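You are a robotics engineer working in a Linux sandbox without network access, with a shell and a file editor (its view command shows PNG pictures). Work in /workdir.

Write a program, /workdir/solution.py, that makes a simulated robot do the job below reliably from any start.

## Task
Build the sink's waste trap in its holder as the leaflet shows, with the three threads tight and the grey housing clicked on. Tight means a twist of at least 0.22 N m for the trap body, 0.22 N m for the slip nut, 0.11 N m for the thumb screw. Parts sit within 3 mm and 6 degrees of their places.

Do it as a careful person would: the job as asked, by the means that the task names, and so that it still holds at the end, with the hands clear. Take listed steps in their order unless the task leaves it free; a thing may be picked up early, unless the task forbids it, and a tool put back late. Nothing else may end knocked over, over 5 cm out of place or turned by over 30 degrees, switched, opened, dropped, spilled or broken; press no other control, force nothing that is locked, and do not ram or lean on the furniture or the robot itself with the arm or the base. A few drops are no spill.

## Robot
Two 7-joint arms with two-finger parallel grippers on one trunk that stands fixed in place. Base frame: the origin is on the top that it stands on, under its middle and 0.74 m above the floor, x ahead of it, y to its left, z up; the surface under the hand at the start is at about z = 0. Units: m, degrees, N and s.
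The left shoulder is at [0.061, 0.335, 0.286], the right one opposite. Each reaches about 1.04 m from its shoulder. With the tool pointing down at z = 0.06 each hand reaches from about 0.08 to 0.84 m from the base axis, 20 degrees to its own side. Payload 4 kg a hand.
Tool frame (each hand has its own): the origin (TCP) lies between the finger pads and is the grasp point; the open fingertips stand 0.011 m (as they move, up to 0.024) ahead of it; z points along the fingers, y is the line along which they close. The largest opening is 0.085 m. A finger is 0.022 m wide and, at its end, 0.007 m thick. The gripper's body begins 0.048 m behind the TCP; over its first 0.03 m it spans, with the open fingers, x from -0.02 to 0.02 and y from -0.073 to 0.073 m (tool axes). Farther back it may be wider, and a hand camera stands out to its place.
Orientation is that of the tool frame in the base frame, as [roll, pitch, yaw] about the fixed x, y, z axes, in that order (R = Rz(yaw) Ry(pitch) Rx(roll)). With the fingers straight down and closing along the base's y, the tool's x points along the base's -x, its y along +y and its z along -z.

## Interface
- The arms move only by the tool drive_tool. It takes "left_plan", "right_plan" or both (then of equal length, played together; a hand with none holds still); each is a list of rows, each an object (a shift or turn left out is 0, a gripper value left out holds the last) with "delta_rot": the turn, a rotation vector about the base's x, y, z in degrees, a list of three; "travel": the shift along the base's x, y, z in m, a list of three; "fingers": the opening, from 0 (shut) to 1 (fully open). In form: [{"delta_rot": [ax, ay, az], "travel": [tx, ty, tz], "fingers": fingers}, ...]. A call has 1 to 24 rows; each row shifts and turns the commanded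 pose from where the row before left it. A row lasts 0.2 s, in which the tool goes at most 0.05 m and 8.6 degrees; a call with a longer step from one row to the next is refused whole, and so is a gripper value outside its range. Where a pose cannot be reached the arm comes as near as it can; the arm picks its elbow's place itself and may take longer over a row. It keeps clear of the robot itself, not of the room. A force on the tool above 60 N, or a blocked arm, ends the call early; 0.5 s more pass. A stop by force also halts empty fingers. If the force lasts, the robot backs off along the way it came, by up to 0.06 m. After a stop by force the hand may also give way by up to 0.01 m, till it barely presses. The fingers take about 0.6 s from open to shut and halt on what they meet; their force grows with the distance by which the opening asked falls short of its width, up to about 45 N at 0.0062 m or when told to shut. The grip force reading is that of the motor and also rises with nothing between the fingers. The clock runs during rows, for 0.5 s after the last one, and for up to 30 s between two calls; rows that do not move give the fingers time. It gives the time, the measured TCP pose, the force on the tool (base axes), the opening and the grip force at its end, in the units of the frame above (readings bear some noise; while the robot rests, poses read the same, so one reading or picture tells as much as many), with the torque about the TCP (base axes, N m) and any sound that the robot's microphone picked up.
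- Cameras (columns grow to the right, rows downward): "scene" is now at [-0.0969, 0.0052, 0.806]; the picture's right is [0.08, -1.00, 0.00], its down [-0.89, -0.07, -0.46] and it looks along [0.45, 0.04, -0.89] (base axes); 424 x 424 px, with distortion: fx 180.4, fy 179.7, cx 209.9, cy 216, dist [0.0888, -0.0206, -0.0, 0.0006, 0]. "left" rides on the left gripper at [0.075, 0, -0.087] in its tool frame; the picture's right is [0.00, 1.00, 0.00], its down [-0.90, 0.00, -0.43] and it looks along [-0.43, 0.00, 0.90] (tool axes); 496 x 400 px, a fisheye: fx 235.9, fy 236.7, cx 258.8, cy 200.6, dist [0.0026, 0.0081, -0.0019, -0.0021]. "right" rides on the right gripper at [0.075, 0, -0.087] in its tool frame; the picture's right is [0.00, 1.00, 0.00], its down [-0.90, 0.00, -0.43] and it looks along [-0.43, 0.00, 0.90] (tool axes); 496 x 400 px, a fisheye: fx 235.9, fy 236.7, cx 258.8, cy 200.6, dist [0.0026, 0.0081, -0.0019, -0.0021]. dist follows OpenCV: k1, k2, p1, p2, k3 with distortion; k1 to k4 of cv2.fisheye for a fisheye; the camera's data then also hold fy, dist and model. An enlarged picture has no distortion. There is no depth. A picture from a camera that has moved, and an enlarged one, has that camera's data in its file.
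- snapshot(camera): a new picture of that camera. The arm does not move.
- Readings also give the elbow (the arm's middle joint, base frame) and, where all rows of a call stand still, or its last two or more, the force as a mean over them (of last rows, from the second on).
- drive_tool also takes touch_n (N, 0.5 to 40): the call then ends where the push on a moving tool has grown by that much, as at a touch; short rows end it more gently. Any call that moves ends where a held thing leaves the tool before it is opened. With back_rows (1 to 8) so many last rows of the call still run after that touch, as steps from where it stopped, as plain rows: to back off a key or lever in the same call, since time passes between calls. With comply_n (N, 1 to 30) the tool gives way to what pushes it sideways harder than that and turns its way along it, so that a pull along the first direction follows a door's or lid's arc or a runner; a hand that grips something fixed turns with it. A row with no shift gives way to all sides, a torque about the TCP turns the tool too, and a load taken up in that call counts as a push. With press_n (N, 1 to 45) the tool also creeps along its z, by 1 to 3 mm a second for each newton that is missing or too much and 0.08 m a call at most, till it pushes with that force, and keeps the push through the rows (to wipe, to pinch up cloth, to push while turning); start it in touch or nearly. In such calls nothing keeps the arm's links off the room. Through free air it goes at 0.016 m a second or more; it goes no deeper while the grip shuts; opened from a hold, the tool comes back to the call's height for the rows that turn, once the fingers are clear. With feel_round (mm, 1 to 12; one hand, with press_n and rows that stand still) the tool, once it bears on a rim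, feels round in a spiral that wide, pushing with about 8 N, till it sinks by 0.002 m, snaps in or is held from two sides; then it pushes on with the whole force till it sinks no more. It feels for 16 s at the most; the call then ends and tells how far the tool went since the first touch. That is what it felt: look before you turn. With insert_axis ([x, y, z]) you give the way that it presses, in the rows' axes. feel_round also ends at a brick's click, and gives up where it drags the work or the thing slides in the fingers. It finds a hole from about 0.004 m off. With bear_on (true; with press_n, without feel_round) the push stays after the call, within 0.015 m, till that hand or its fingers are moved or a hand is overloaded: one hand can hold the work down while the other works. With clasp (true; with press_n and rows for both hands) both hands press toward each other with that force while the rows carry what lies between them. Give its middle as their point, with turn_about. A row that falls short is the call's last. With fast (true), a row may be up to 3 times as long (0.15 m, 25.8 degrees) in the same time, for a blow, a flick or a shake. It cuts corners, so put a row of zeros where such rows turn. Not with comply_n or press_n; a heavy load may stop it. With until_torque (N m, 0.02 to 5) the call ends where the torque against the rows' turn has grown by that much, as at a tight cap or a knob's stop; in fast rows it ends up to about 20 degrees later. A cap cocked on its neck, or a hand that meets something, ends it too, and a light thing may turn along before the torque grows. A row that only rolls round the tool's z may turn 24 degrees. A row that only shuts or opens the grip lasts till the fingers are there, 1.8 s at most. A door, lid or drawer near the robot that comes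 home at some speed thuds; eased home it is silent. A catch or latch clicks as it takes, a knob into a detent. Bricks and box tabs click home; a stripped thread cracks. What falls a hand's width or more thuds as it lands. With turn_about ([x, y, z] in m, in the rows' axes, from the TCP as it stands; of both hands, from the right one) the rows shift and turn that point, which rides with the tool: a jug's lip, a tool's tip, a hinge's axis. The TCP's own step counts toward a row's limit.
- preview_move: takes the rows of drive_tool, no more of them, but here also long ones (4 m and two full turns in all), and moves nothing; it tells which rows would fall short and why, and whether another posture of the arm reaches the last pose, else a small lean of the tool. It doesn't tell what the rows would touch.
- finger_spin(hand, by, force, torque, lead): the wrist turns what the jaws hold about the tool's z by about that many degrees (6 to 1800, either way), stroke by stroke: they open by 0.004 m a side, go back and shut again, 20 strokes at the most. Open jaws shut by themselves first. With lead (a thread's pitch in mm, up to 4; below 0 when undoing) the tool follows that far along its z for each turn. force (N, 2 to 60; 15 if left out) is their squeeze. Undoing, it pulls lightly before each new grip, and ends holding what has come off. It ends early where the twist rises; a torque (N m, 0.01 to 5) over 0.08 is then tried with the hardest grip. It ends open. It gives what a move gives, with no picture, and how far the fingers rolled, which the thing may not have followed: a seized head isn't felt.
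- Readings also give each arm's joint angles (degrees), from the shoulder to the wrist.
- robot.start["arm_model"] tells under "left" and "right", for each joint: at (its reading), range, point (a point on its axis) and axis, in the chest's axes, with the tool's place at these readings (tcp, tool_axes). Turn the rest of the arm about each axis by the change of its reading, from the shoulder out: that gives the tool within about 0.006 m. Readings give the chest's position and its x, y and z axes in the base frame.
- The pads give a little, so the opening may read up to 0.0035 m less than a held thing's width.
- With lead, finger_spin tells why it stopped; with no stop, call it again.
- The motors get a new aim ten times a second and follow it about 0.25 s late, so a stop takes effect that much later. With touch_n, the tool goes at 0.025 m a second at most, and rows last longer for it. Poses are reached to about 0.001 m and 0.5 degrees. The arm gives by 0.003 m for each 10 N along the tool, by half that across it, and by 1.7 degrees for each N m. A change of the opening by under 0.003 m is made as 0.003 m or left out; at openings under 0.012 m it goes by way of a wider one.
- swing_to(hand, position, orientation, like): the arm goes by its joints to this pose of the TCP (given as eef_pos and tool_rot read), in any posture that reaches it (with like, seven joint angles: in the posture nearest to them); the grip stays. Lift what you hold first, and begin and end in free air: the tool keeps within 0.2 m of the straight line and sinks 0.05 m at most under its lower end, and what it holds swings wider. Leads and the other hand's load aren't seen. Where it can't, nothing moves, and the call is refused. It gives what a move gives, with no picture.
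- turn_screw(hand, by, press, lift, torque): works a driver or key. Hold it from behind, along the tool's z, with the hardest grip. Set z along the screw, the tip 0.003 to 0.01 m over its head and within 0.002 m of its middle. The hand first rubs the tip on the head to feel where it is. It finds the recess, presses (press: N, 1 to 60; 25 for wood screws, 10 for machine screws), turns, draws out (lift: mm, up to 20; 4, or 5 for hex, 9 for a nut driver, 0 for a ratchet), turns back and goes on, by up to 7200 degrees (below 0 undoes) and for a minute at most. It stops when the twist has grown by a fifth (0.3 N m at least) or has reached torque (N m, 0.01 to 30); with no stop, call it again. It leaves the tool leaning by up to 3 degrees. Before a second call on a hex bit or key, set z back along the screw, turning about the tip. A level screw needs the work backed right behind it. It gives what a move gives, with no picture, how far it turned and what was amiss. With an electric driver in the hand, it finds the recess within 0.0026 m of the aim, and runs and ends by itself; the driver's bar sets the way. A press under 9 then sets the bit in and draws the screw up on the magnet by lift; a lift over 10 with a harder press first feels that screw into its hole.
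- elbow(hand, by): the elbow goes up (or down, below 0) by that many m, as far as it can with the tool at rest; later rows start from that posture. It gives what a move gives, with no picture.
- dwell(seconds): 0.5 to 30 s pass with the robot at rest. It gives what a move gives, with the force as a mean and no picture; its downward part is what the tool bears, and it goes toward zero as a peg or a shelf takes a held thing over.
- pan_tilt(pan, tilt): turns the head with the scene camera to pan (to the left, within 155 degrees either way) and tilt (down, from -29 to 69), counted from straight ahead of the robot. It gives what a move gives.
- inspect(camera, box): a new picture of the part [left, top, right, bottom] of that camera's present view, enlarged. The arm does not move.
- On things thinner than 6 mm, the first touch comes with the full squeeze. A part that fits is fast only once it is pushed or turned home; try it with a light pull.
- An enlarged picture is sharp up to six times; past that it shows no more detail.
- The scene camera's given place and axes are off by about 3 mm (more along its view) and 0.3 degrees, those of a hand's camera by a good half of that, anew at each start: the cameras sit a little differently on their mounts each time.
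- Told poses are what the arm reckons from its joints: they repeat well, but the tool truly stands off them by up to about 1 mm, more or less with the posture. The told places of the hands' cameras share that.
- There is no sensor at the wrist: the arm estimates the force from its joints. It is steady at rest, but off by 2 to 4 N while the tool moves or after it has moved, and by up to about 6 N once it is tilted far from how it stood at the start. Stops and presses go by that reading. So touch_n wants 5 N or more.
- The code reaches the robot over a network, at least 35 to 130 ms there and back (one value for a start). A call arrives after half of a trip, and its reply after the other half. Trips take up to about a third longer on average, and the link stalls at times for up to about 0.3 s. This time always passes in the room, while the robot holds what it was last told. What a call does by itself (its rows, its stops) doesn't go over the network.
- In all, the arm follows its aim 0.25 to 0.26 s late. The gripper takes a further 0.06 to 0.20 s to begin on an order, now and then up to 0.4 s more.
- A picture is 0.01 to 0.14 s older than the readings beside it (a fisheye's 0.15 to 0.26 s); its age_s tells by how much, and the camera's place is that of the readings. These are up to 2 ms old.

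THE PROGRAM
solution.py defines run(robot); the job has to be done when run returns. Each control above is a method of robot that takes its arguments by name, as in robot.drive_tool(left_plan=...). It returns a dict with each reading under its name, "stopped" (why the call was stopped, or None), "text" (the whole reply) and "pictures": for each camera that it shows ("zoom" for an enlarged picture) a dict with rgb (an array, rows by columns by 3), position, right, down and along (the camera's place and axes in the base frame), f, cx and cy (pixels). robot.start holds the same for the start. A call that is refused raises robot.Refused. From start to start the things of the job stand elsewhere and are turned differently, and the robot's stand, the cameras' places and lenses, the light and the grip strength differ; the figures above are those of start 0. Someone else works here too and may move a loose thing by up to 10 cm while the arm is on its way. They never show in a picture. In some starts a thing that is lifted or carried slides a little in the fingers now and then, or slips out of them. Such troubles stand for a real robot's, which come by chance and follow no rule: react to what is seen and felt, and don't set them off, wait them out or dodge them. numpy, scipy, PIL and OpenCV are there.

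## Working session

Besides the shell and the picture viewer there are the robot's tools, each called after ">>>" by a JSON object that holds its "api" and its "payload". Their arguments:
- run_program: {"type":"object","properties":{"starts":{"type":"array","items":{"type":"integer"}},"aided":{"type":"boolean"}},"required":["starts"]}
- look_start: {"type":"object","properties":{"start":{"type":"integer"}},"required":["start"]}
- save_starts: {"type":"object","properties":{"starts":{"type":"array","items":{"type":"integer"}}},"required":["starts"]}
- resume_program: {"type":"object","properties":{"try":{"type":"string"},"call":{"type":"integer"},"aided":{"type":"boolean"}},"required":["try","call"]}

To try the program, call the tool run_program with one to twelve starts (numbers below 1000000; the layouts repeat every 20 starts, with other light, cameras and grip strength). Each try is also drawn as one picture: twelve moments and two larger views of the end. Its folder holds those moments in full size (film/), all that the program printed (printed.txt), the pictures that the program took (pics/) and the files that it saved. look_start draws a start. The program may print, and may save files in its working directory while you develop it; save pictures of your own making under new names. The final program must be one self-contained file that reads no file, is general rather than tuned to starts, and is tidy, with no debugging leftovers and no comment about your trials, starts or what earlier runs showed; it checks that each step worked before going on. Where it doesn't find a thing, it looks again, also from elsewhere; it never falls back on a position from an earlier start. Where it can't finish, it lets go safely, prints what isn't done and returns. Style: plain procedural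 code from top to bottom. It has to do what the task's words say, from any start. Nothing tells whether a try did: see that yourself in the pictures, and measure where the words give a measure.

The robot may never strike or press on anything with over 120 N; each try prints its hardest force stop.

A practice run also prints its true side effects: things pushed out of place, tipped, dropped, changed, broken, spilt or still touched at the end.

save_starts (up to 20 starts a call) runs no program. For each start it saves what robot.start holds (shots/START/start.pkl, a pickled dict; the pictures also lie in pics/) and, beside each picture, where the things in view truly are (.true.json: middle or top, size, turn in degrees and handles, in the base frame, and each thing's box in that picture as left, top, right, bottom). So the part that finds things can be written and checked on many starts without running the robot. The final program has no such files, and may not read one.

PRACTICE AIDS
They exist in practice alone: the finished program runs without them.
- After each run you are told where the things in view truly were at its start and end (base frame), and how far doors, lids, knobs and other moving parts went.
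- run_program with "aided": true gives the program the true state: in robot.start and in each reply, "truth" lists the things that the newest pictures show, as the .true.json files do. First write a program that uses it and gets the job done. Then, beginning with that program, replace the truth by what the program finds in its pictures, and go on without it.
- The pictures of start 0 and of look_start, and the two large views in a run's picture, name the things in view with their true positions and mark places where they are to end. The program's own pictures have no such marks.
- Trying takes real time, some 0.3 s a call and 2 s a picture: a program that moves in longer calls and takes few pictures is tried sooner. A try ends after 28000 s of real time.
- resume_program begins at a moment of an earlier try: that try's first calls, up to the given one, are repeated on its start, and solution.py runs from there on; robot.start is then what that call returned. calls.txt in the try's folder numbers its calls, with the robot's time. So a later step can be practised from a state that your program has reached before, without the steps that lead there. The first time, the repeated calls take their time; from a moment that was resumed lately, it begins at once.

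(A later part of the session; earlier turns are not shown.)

```bash
cd /workdir; ls dev; cat dev/build.sh; wc -l dev/p*.py
```

```text
aid.py
build.sh
c1.py
c2.py
c3.py
core.py
dbg.py
e1.py
e10.py
e11.py
e13.py
e14.py
e15.py
e16.py
e17.py
e18.py
e19.py
e2.py
e20.py
e21.py
e22.py
e23.py
e24.py
e25.py
e26.py
e27.py
e28.py
e3.py
e4.py
e5.py
e6.py
e7.py
e8.py
e9.py
ex.py
ey.py
g1.py
g2.py
g3.py
g4.py
grid.py
k0.py
lib0.py
mont.py
mount0_left.npy
mount0_right.npy
p1.py
p2.py
p3.py
p4.py
p5.py
s1.py
s2.py
s3.py
t1.py
t2.py
#!/bin/bash
# build.sh [extra files...]
cd /workdir/dev; cat p[0-9].py "$@" > ../solution.py; cat p[0-9].py dbg.py > core.py; python3 -m py_compile ../solution.py
  307 dev/p1.py
  260 dev/p2.py
  105 dev/p3.py
  240 dev/p4.py
  164 dev/p5.py
 1076 total
```

```bash
cd /workdir/dev; cat p1.py p2.py
```

```text
"""Builds the waste trap in its holder, in the order of the leaflet.

Every part is a solid of revolution whose edges are fitted to the pictures: first in the
head camera, then from straight above in a hand camera, and again while it is held.
Lengths are in m and angles in degrees; the parts' profiles are in mm.
"""
import cv2
import numpy as np
from scipy import ndimage
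from scipy.spatial.transform import Rotation

HANDS = ('left', 'right')
SIDE = {'left': 1, 'right': -1}
X, Y, Z = np.eye(3)
MM = 0.001

job = {}


class Setback(Exception):
    """A move or a step did not come off."""


# ---------------------------------------------------------------- poses

def turn(axis, degrees=1.0):
    return Rotation.from_rotvec(np.asarray(axis, float) * degrees, degrees=True).as_matrix()


def unit(v):
    return v / (np.linalg.norm(v, axis=-1, keepdims=True) + 1e-12)


def norm(v):
    return float(np.linalg.norm(v))


def wrap(angle, period=360.0):
    return (angle + period / 2) % period - period / 2


def heading(v):
    return float(np.degrees(np.arctan2(v[1], v[0])))


def angle_between(a, b):
    return float(np.degrees(np.arccos(np.clip(unit(a) @ unit(b), -1, 1))))


def frame(position=(0, 0, 0), axes=np.eye(3)):
    pose = np.eye(4)
    pose[:3, :3], pose[:3, 3] = axes, position
    return pose


def apply(pose, points):
    return np.asarray(points) @ pose[:3, :3].T + pose[:3, 3]


def shifted(pose, shift):
    return frame(pose[:3, 3] + shift, pose[:3, :3])


def inverse(pose):
    return frame(-pose[:3, :3].T @ pose[:3, 3], pose[:3, :3].T)


def aligning(a, b):
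    """The smallest turn that takes direction a to direction b."""
    return turn(unit(np.cross(a, b)), angle_between(a, b))


def downward(yaw, pitch=0.0):
    """Tool axes with the fingers down, leaning by pitch to the camera's side."""
    return turn(Z, yaw) @ turn(Y, -pitch) @ np.diag([-1.0, 1.0, -1.0])


# ---------------------------------------------------------------- the robot's body

UPPER_ARM, FOREARM, WRIST = 0.4208, 0.3143, 0.3096
JOINT_LIMITS = np.array([168, 120, 168, 143, 168, 112, 166])
CAMERA_MOUNT = np.array([0.075, 0.0, -0.087])


def shoulder(hand):
    return np.array([0.06, 0.33 * SIDE[hand], 0.2857])


def joint_signs(hand):
    s = SIDE[hand]
    return np.array([-s, 1, s, 1, s, 1, s])


def about_z(degrees):
    c, s = np.cos(np.radians(degrees)), np.sin(np.radians(degrees))
    return np.array([[c, -s, 0], [s, c, 0], [0, 0, 1]])


def about_y(degrees):
    c, s = np.cos(np.radians(degrees)), np.sin(np.radians(degrees))
    return np.array([[c, 0, s], [0, 1, 0], [-s, 0, c]])


def forward(hand, joints):
    """Elbow, wrist and tool pose at these joint angles."""
    a = joints * joint_signs(hand)
    upper = about_z(a[0]) @ about_y(a[1]) @ about_z(a[2])
    lower = upper @ about_y(a[3])
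    axes = lower @ about_z(a[4]) @ about_y(a[5]) @ about_z(a[6] + 180)
    elbow = shoulder(hand) + UPPER_ARM * upper[:, 2]
    wrist = elbow + FOREARM * lower[:, 2]
    return elbow, wrist, frame(wrist + WRIST * axes[:, 2], axes)


def ball_joint(axes):
    """Both sets of z-y-z angles that give these axes."""
    first = heading(axes[:, 2])
    bend = angle_between(axes[:, 2], Z)
    last = heading((about_y(-bend) @ about_z(-first) @ axes)[:, 0])
    return np.array([first, bend, last]), wrap(np.array([first + 180, -bend, last + 180]))


def solve_arm(hand, pose, swivel=0.0, near=None):
    """Joint angles for a tool pose, the elbow swivelled from straight up; None if out of reach."""
    reach = pose[:3, 3] - WRIST * pose[:3, 2] - shoulder(hand)
    cosine = (reach @ reach - UPPER_ARM ** 2 - FOREARM ** 2) / (2 * UPPER_ARM * FOREARM)
    if not -1 < cosine < 0.96:
        return None
    bend = np.degrees(np.arccos(cosine))
    lead = heading([UPPER_ARM + FOREARM * cosine, FOREARM * np.sqrt(1 - cosine ** 2)])
    upper = about_z(heading(reach)) @ about_y(angle_between(reach, Z) - lead)
    if swivel:
        upper = turn(unit(reach), swivel) @ upper
    rest = (upper @ about_y(bend)).T @ pose[:3, :3] @ about_z(180)
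    near = np.zeros(7) if near is None else near
    options = [np.r_[a, bend, b] * joint_signs(hand)
               for a in ball_joint(upper) for b in ball_joint(rest)]
    options = [q for q in options if (np.abs(q) < JOINT_LIMITS).all()]
    weights = np.array([0.5, 1, 2, 1, 2, 1, 0.5])
    return min(options, key=lambda q: weights @ np.abs(q - near), default=None)


def tip_reach(width):
    """How far the fingertips stand ahead of the TCP at this opening."""
    return 0.011 + 0.93 * (np.sqrt(0.05715 ** 2 - (width / 2 - 0.005) ** 2) - 0.043)


def gripper_balls(width):
    """The gripper with its cameras as balls (x, y, z, radius) in the tool's frame."""
    tip, half = tip_reach(width), width / 2
    balls = [(0, 0, -z, 0.039) for z in (0.125, 0.15, 0.175)]
    balls += [(0, y, -z, 0.021) for y in (-0.02, 0, 0.02) for z in (0.071, 0.09)]
    balls += [(0.082, 0, -0.099, 0.019), (0.055, 0, -0.112, 0.010)]
    balls += [(-0.040, y, -z, 0.016) for y in (-0.007, 0.007) for z in (0.094, 0.11)]
    balls += [(0.062, y, -0.15, 0.021) for y in (-0.028, 0, 0.028)]
    for s in (-1, 1):
        for x in (-0.0075, 0, 0.0075):
            balls += [(x, s * (half + 0.004), tip - 0.004, 0.004)]
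        for x in (-0.0045, 0.0045):
            balls += [(x, s * (half + 0.007), tip - z, 0.007) for z in (0.013, 0.023, 0.033)]
        knuckle = np.array([0, s * (half + 0.021), tip - 0.052, 0.013])
        hinge = np.array([0, s * 0.058, -0.068 - 0.2 * width, 0.013])
        balls += [knuckle + (hinge - knuckle) * k for k in (0, 0.33, 0.67, 1)]
        balls += [(0, s * (half + 0.006), tip - 0.048, 0.010)]
    return np.array(balls, float)


def placed(pose, balls):
    return np.c_[apply(pose, balls[:, :3]), balls[:, 3]]


def rod(a, b, radius):
    count = int(norm(np.subtract(b, a)) / (0.7 * radius)) + 2
    return np.c_[np.linspace(a, b, count), np.full(count, radius)]


def arm_balls(hand, joints):
    elbow, wrist, tool = forward(hand, joints)
    start = shoulder(hand) + 0.3 * (elbow - shoulder(hand))
    return np.vstack([rod(start, elbow, 0.062), rod(elbow, wrist, 0.055),
                      rod(wrist, apply(tool, [0, 0, -0.2]), 0.045)])


def fixed_posts():
    """The arms' bases and the head's pole as upright cylinders (x, y, radius, bottom, top)."""
    posts = [(0.06, y, 0.048, 0, 0.34) for y in (0.33, -0.33)]
    posts += [(0, 0, 0.052, 0, 0.046), (0, 0, 0.04, 0, 0.15)]
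    posts += [(0.061, y, 0.015, 0.089, 0.108) for y in (-0.016, 0, 0.016)]
    posts += [(x, 0, 0.031, 0.089, 0.108) for x in (0.04, -0.05, -0.09)]
    posts += [(0.025 - 0.2 * z, 0, 0.036, z - 0.05, z + 0.05) for z in np.arange(0.16, 0.7, 0.1)]
    return np.array(posts + [(-0.11, 0, 0.07, 0.7, 0.92)])


def gap_to_posts(balls, posts):
    low, high = balls[:, :3].min(0) - 0.1, balls[:, :3].max(0) + 0.1
    reach = posts[:, 2:3]
    posts = posts[((posts[:, :2] + reach > low[:2]) & (posts[:, :2] - reach < high[:2])).all(1) & (posts[:, 4] > low[2])]
    if not len(posts):
        return 0.04
    side = np.hypot(balls[:, :1] - posts[:, 0], balls[:, 1:2] - posts[:, 1]) - posts[:, 2]
    over = np.maximum(balls[:, 2:3] - posts[:, 4], posts[:, 3] - balls[:, 2:3])
    apart = np.hypot(np.maximum(side, 0), np.maximum(over, 0)) + np.minimum(np.maximum(side, over), 0)
    return float((apart - balls[:, 3:4]).min())


def gap_to_balls(a, b):
    return float((np.linalg.norm(a[:, None, :3] - b[:, :3], axis=2) - a[:, 3:4] - b[:, 3]).min())


def other(hand):
    return HANDS[hand == 'left']


def body_balls(hand):
    """One arm with its gripper as it stands."""
    return np.vstack([arm_balls(hand, joints_of(hand)),
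                      placed(tool_of(hand), gripper_balls(width_of(hand)))])


def arm_gap(hand, joints, tool_balls, posts, idle):
    """The room that a posture leaves to the things, the table, the idle arm and its own upper arm."""
    arm = arm_balls(hand, joints)
    elbow, _, tool = forward(hand, joints)
    ends = placed(tool, tool_balls)
    own = SIDE[hand] * posts[:, 1] == 0.33
    bulky = np.vstack([arm, ends[tool_balls[:, 2] < -0.06]])
    return min(gap_to_posts(ends, posts), gap_to_posts(arm, posts[~own]) - 0.005,
               gap_to_posts(arm[len(arm) // 2:], posts[own]) - 0.005,
               gap_to_balls(bulky, idle) - 0.02, (bulky[:, 2] - bulky[:, 3]).min(),
               gap_to_balls(ends, rod(shoulder(hand), elbow, 0.06)) - 0.005)


# ---------------------------------------------------------------- readings and moves

def act(name, **arguments):
    try:
        reply = getattr(job['robot'], name)(**arguments)
    except job['robot'].Refused as reason:
        raise Setback(f'{name} was refused: {reason}')
    job['now'] = {**job['now'], **reply}
    return reply


def tool_of(hand):
    now = job['now']
    axes = Rotation.from_euler('xyz', now[hand + '_tool_rot'], degrees=True).as_matrix()
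    return frame(now[hand + '_eef_pos'], axes)


def joints_of(hand):
    return np.array(job['now'][hand + '_joint angles'], float)


def width_of(hand):
    return job['now'][hand + '_gripper_width']


def force_on(hand):
    return np.array(job['now'][hand + '_wrist_force'])


def drive(hand, rows, **options):
    return act('drive_tool', **{hand + '_plan': rows}, **options)


def move(hand, pose, step=0.03, rest=0, **options):
    """Goes to a pose in a straight line; gives the reason if it was stopped."""
    now = tool_of(hand)
    shift = pose[:3, 3] - now[:3, 3]
    twist = Rotation.from_matrix(pose[:3, :3] @ now[:3, :3].T).as_rotvec(degrees=True)
    count = int(max(norm(shift) / step, norm(twist) / 7)) + 1
    rows = [{'travel': (shift / count).tolist(), 'delta_rot': (twist / count).tolist()}] * count
    rows += [{'travel': [0, 0, 0]}] * rest
    for first in range(0, len(rows), 24):
        stopped = drive(hand, rows[first:first + 24], **options)['stopped']
        if stopped:
            return stopped
    return None


def settle(hand, pose, within=0.3 * MM, step=0.02):
    """Goes to a pose in free air and corrects until the reading agrees."""
    for attempt in range(5):
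        now = tool_of(hand)
        error = pose[:3, 3] - now[:3, 3]
        if norm(error * [1, 1, 0.7]) < within and norm(pose[:3, :3] - now[:3, :3]) < 0.008:
            return
        aim = shifted(pose, -0.3 * error) if norm(error) < 1.5 * MM else pose
        stopped = move(hand, aim, step, rest=3)
        if stopped:
            raise Setback(f'the hand was stopped: {stopped}')
    if norm(pose[:3, 3] - tool_of(hand)[:3, 3]) > 3 * MM:
        raise Setback('the hand did not get to its place')


def set_fingers(hand, width):
    drive(hand, [{'fingers': float(np.clip(width / 0.085, 0, 1))}])


def swing(hand, joints, pose=None):
    pose = forward(hand, joints)[2] if pose is None else pose
    angles = Rotation.from_matrix(pose[:3, :3]).as_euler('xyz', degrees=True)
    stopped = act('swing_to', hand=hand, position=pose[:3, 3].tolist(),
                  orientation=angles.tolist(), like=joints.tolist())['stopped']
    if stopped:
        raise Setback(f'the arm was stopped: {stopped}')


# ---------------------------------------------------------------- pictures

def view_of(picture, camera):
    """A picture with its camera's pose, corrected by what is known of the mount."""
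    told = frame(picture['position'], np.array([picture[k] for k in ('right', 'down', 'along')], float).T)
    told[:3, :3] = Rotation.from_matrix(told[:3, :3]).as_matrix()
    return {'told': told, 'pose': told @ job['mount'][camera], 'camera': camera,
            'f': np.array([picture['f'], picture.get('fy', picture['f'])], float),
            'middle': np.array([picture['cx'], picture['cy']], float),
            'model': picture.get('model'), 'dist': picture.get('dist'),
            'rgb': np.asarray(picture['rgb'], np.float32)}


def project(view, points):
    local = (points - view['pose'][:3, 3]) @ view['pose'][:3, :3]
    flat, depth, k = local[..., :2], local[..., 2:], view['dist']
    if view['model'] == 'fisheye':
        spread = np.linalg.norm(flat, axis=-1, keepdims=True) + 1e-12
        a = np.arctan2(spread, depth)
        flat = flat / spread * a * (1 + k[0] * a ** 2 + k[1] * a ** 4 + k[2] * a ** 6 + k[3] * a ** 8)
    else:
        flat = flat / np.maximum(depth, 1e-3)
        if k is not None:
            r2 = np.minimum((flat ** 2).sum(-1, keepdims=True), 3.0)
            flat = flat * (1 + k[0] * r2 + k[1] * r2 ** 2)
    return view['middle'] + view['f'] * flat


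def in_picture(view, pixels, margin=2):
    height, width = view['rgb'].shape[:2]
    return ((pixels >= margin) & (pixels < (width - 1 - margin, height - 1 - margin))).all(-1)


def sample(image, pixels):
    flat = pixels.reshape(-1, 2).astype(np.float32)
    padded = np.resize(flat, (len(flat) // 1000 + 1, 1000, 2))
    values = cv2.remap(image, padded, None, cv2.INTER_LINEAR, borderMode=cv2.BORDER_REPLICATE)
    return values.reshape(-1, *image.shape[2:])[:len(flat)].reshape(*pixels.shape[:-1], *image.shape[2:])


def pixels_per_mm(view, point):
    return view['f'][0] * MM / max(0.02, (point - view['pose'][:3, 3]) @ view['pose'][:3, 2])


def enlarge(camera, points, wide=None):
    """An enlarged picture that holds these points."""
    if wide is None:
        wide = job['lens'][camera]
        wide = dict(wide, pose=tool_of(camera) @ wide['on_tool'] @ job['mount'][camera])
    pixels = project(wide, np.asarray(points))
    size = np.array(wide['rgb'].shape[1::-1])
    half = min(max(np.ptp(pixels, axis=0).max() / 2, size[0] / 12), size.min() / 2 - 1)
    middle = np.clip((pixels.min(0) + pixels.max(0)) / 2, half, size - 1 - half)
    box = [int(round(v)) for v in (*(middle - half), *(middle + half))]
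    return view_of(act('inspect', camera=camera, box=box)['pictures']['zoom'], camera)


def around(point, radius):
    return np.asarray(point) + radius * np.vstack([np.eye(3), -np.eye(3)])


# ---------------------------------------------------------------- edges of the parts

def solid(profile, faint=(), pose=np.eye(4)):
    """A solid of revolution from its (radius, height) corners, counter-clockwise, in mm."""
    corners = np.array(profile, float)
    cells = np.zeros((int(corners[:, 1].max() * 5) + 4, int(corners[:, 0].max() * 5) + 4), np.uint8)
    cv2.fillPoly(cells, [np.round(corners * 5).astype(np.int32)], 1, offset=(0, 1))
    cells = cv2.erode(cells, cv2.getStructuringElement(cv2.MORPH_CROSS, (5, 5)))
    rims = [c * MM for i, c in enumerate(corners) if i not in faint and c[0] > 0]
    return {'corners': corners * MM, 'cells': cells.astype(bool), 'rims': rims, 'pose': pose}


def within_solid(body, points):
    column = (np.hypot(points[..., 0], points[..., 1]) * 5000 + 0.5).astype(int)
    row = (points[..., 2] * 5000 + 1.5).astype(int)
    rows, columns = body['cells'].shape
    return body['cells'][np.clip(row, 0, rows - 1), np.minimum(column, columns - 1)]


def ring_points(radius, height, count):
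    a = np.arange(count) * 2 * np.pi / count
    return (np.c_[radius * np.cos(a), radius * np.sin(a), np.full(count, height)],
            np.c_[-np.sin(a), np.cos(a), np.zeros(count)])


def line_points(a, b, spacing):
    count = int(norm(b - a) / spacing) + 1
    share = (np.arange(count)[:, None] + 0.5) / count
    return a + share * (b - a), np.tile(unit(b - a), (count, 1))


def solid_edges(body, eye, spacing):
    """Points and directions along a solid's rims and along its outline as seen from eye."""
    edges = [ring_points(r, z, int(2 * np.pi * r / spacing) + 6) for r, z in body['rims']]
    for (r0, z0), (r1, z1) in zip(body['corners'], np.roll(body['corners'], -1, 0)):
        if z1 - z0 < 2 * MM or min(r0, r1) == 0:
            continue
        cosine = (r0 + (r0 - r1) / (z1 - z0) * (z0 - eye[2])) / (norm(eye[:2]) + 1e-9)
        if abs(cosine) < 0.95:
            for side in (-1, 1):
                out = about_z(heading(eye) + side * np.degrees(np.arccos(cosine)))[:, 0]
                edges.append(line_points(r0 * out + z0 * Z, r1 * out + z1 * Z, spacing / 1.5))
    return edges


def finger_boxes(hand):
    """The fingers as boxes (pose, half sizes) that hide things from the cameras."""
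    tool, half = tool_of(hand), width_of(hand) / 2
    tip = tip_reach(2 * half)
    boxes = [((0, s * (half + 0.0075), tip - 0.02), (0.012, 0.008, 0.021)) for s in (-1, 1)]
    boxes += [((0, s * (half + 0.014), tip - 0.06), (0.02, 0.017, 0.024)) for s in (-1, 1)]
    boxes += [((0, 0, -0.07), (0.024, 0.05, 0.022))]
    return [(tool @ frame(middle), np.array(size)) for middle, size in boxes]


def unhidden(points, eye, things, boxes):
    """Which points can be seen from eye past these (name, pose) things and boxes."""
    seen = np.ones(len(points), bool)
    steps = np.r_[0.6:6:0.6, 6:110:1.5] * MM
    rays = points[:, None] + unit(eye - points)[:, None] * steps[:, None]
    for name, pose in things:
        for body in SOLIDS[name]:
            seen &= ~within_solid(body, apply(inverse(pose @ body['pose']), rays)).any(1)
    for pose, size in boxes:
        start, end = apply(inverse(pose), points), apply(inverse(pose), eye)
        way = end - start + 1e-9
        near, far = (-size - start) / way, (size - start) / way
        enter, leave = np.minimum(near, far).max(1), np.maximum(near, far).min(1)
        seen &= ~((enter < leave) & (leave > 0) & (enter < 1))
    return seen


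def visible_edges(view, name, pose, others=(), boxes=(), spacing=1.5 * MM):
    """The part's edges that the view shows, as points and directions in the part's frame."""
    eye = view['pose'][:3, 3]
    points, ways = [], []
    for body in SOLIDS[name]:
        for p, w in solid_edges(body, apply(inverse(pose @ body['pose']), eye), spacing):
            points.append(apply(body['pose'], p))
            ways.append(w @ body['pose'][:3, :3].T)
    for a, b in STRAIGHT_EDGES.get(name, ()):
        p, w = line_points(a, b, spacing)
        points.append(p)
        ways.append(w)
    points, ways = np.vstack(points), np.vstack(ways)
    world = apply(pose, points)
    seen = in_picture(view, project(view, world))
    seen[seen] = unhidden(world[seen], eye, [(name, pose), *others], boxes)
    return points[seen], ways[seen]


def edge_normals(view, pose, points, ways):
    pixels = project(view, apply(pose, points))
    along = unit(project(view, apply(pose, points + 0.1 * MM * ways)) - pixels)
    return pixels, np.c_[-along[:, 1], along[:, 0]]


def gradients(view, blur):
    """Products of the picture's colour gradients, in units of their usual size."""
    blur = round(max(blur, 0.8) * 3) / 3
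    if blur not in view:
        image = cv2.GaussianBlur(np.sqrt(view['rgb'] + 8), (0, 0), blur)
        gx, gy = cv2.Scharr(image, cv2.CV_32F, 1, 0), cv2.Scharr(image, cv2.CV_32F, 0, 1)
        products = np.dstack([(gx * gx).sum(2), (gx * gy).sum(2), (gy * gy).sum(2)])
        usual = np.percentile(products[::3, ::3, 0] + products[::3, ::3, 2], 40)
        view[blur] = products / np.float32(usual + (0.35 / blur) ** 2)
    return view[blur]


def edge_strength(products, pixels, normals):
    """How much more the picture changes across the given edges than along them."""
    xx, xy, yy = np.moveaxis(sample(products, pixels), -1, 0)
    nx, ny = normals[..., 0], normals[..., 1]
    across = np.maximum(xx * nx * nx + 2 * xy * nx * ny + yy * ny * ny, 0)
    return np.maximum(np.sqrt(across) - 1.5 * np.sqrt(np.maximum(xx + yy - across, 0)), 0)


def best_shift(view, name, pose, shifts, blur, others=(), boxes=()):
    """The shifted pose whose edges match the picture best, and that match from 0 to 1."""
    points, ways = visible_edges(view, name, pose, others, boxes, 3 * MM)
    if len(points) < 12:
        return 0.0, pose
    normals = edge_normals(view, pose, points, ways)[1]
    products = gradients(view, blur * pixels_per_mm(view, pose[:3, 3]))
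    pixels = project(view, apply(pose, points) + shifts[:, None])
    strength = edge_strength(products, pixels, normals) * in_picture(view, pixels)
    scores = (strength / (strength + 5)).mean(1)
    return float(scores.max()), shifted(pose, shifts[scores.argmax()])


def lattice(first, second, reach, step):
    """Shifts along two directions, up to reach."""
    a, b = np.meshgrid(*[np.arange(-int(reach / step), int(reach / step) + 1) * step] * 2)
    inside = np.hypot(a, b) <= reach * 1.05
    return a[inside][:, None] * first + b[inside][:, None] * second


def edge_peaks(view, pixels, normals, span, scale):
    """Along each normal, the offsets in pixels at which the picture has an edge, with weights."""
    offsets = np.arange(-span, span + 0.1, 0.5)
    along = np.c_[normals[:, 1], -normals[:, 0]]
    products = gradients(view, 0.12 * scale)
    lines = pixels[:, None] + offsets[:, None] * normals[:, None]
    strength = np.mean([edge_strength(products, lines + s * scale * along[:, None], normals[:, None])
                        for s in (-0.4, 0, 0.4)], 0) * in_picture(view, lines)
    before, here, after = strength[:, :-2], strength[:, 1:-1], strength[:, 2:]
    peak = (here > before) & (here >= after) & (here > 1.2)
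    exact = offsets[1:-1] + 0.25 * (after - before) / np.maximum(2 * here - before - after, 1e-6)
    weights = peak * here ** 2 / (here ** 2 + 25)
    best = np.argsort(-weights, axis=1)[:, :8]
    return np.take_along_axis(exact * peak, best, 1), np.take_along_axis(weights, best, 1)


def nudged(pose, change, pivot):
    """A pose shifted by change[:3] and turned by change[3:] about pivot."""
    axes = turn(change[3:])
    return frame(pivot + axes @ (pose[:3, 3] - pivot) + change[:3], axes @ pose[:3, :3])


def solve_edges(rates, offsets, weights, widths, stiffness):
    """The change of the unknowns that lays the edges on the peaks, from wide to narrow."""
    change = np.zeros(rates.shape[1])
    for width in np.repeat(widths, 6, 0):
        miss = offsets - (rates @ change)[:, None]
        share = weights * np.exp(-0.5 * (miss / width[..., None]) ** 2)
        total = share.sum(1) + 1e-9
        trust = total / (total + 0.1) / width ** 2
        aim = (share * offsets).sum(1) / total
        change = np.linalg.solve(rates.T @ (rates * trust[:, None]) + stiffness, rates.T @ (trust * aim))
    return change, total / (total + 0.1)


def refine(view, name, pose, freedoms, others=(), boxes=(), slack=1.0):
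    """Fits the pose to the edges along the given freedoms; gives the share that matched and the pose."""
    quality = 0.0
    for width in (slack, slack / 2.5, 0.25):
        points, ways = visible_edges(view, name, pose, others, boxes)
        if len(points) < 20:
            return 0.0, pose
        pivot = apply(pose, points.mean(0) * Z)
        scale = pixels_per_mm(view, pivot)
        pixels, normals = edge_normals(view, pose, points, ways)
        rates = np.array([((project(view, apply(nudged(pose, 0.1 * f, pivot), points)) - pixels)
                           * normals).sum(1) * 10 for f in freedoms]).T
        offsets, weights = edge_peaks(view, pixels, normals, max(3.0, (2.5 * width + 0.5) * scale), scale)
        widths = np.maximum(np.geomspace(width, max(width / 2.5, 0.18), 4) * scale, 0.6)
        change, matched = solve_edges(rates, offsets, weights, widths, 0.5 * np.eye(len(freedoms)))
        pose, quality = nudged(pose, change @ np.array(freedoms), pivot), float(matched.mean())
    return quality, pose


def slides(*directions):
    return [np.r_[d * MM, 0, 0, 0] for d in directions]


def tilts(*axes):
    return [np.r_[0, 0, 0, a * 2.0] for a in axes]
```

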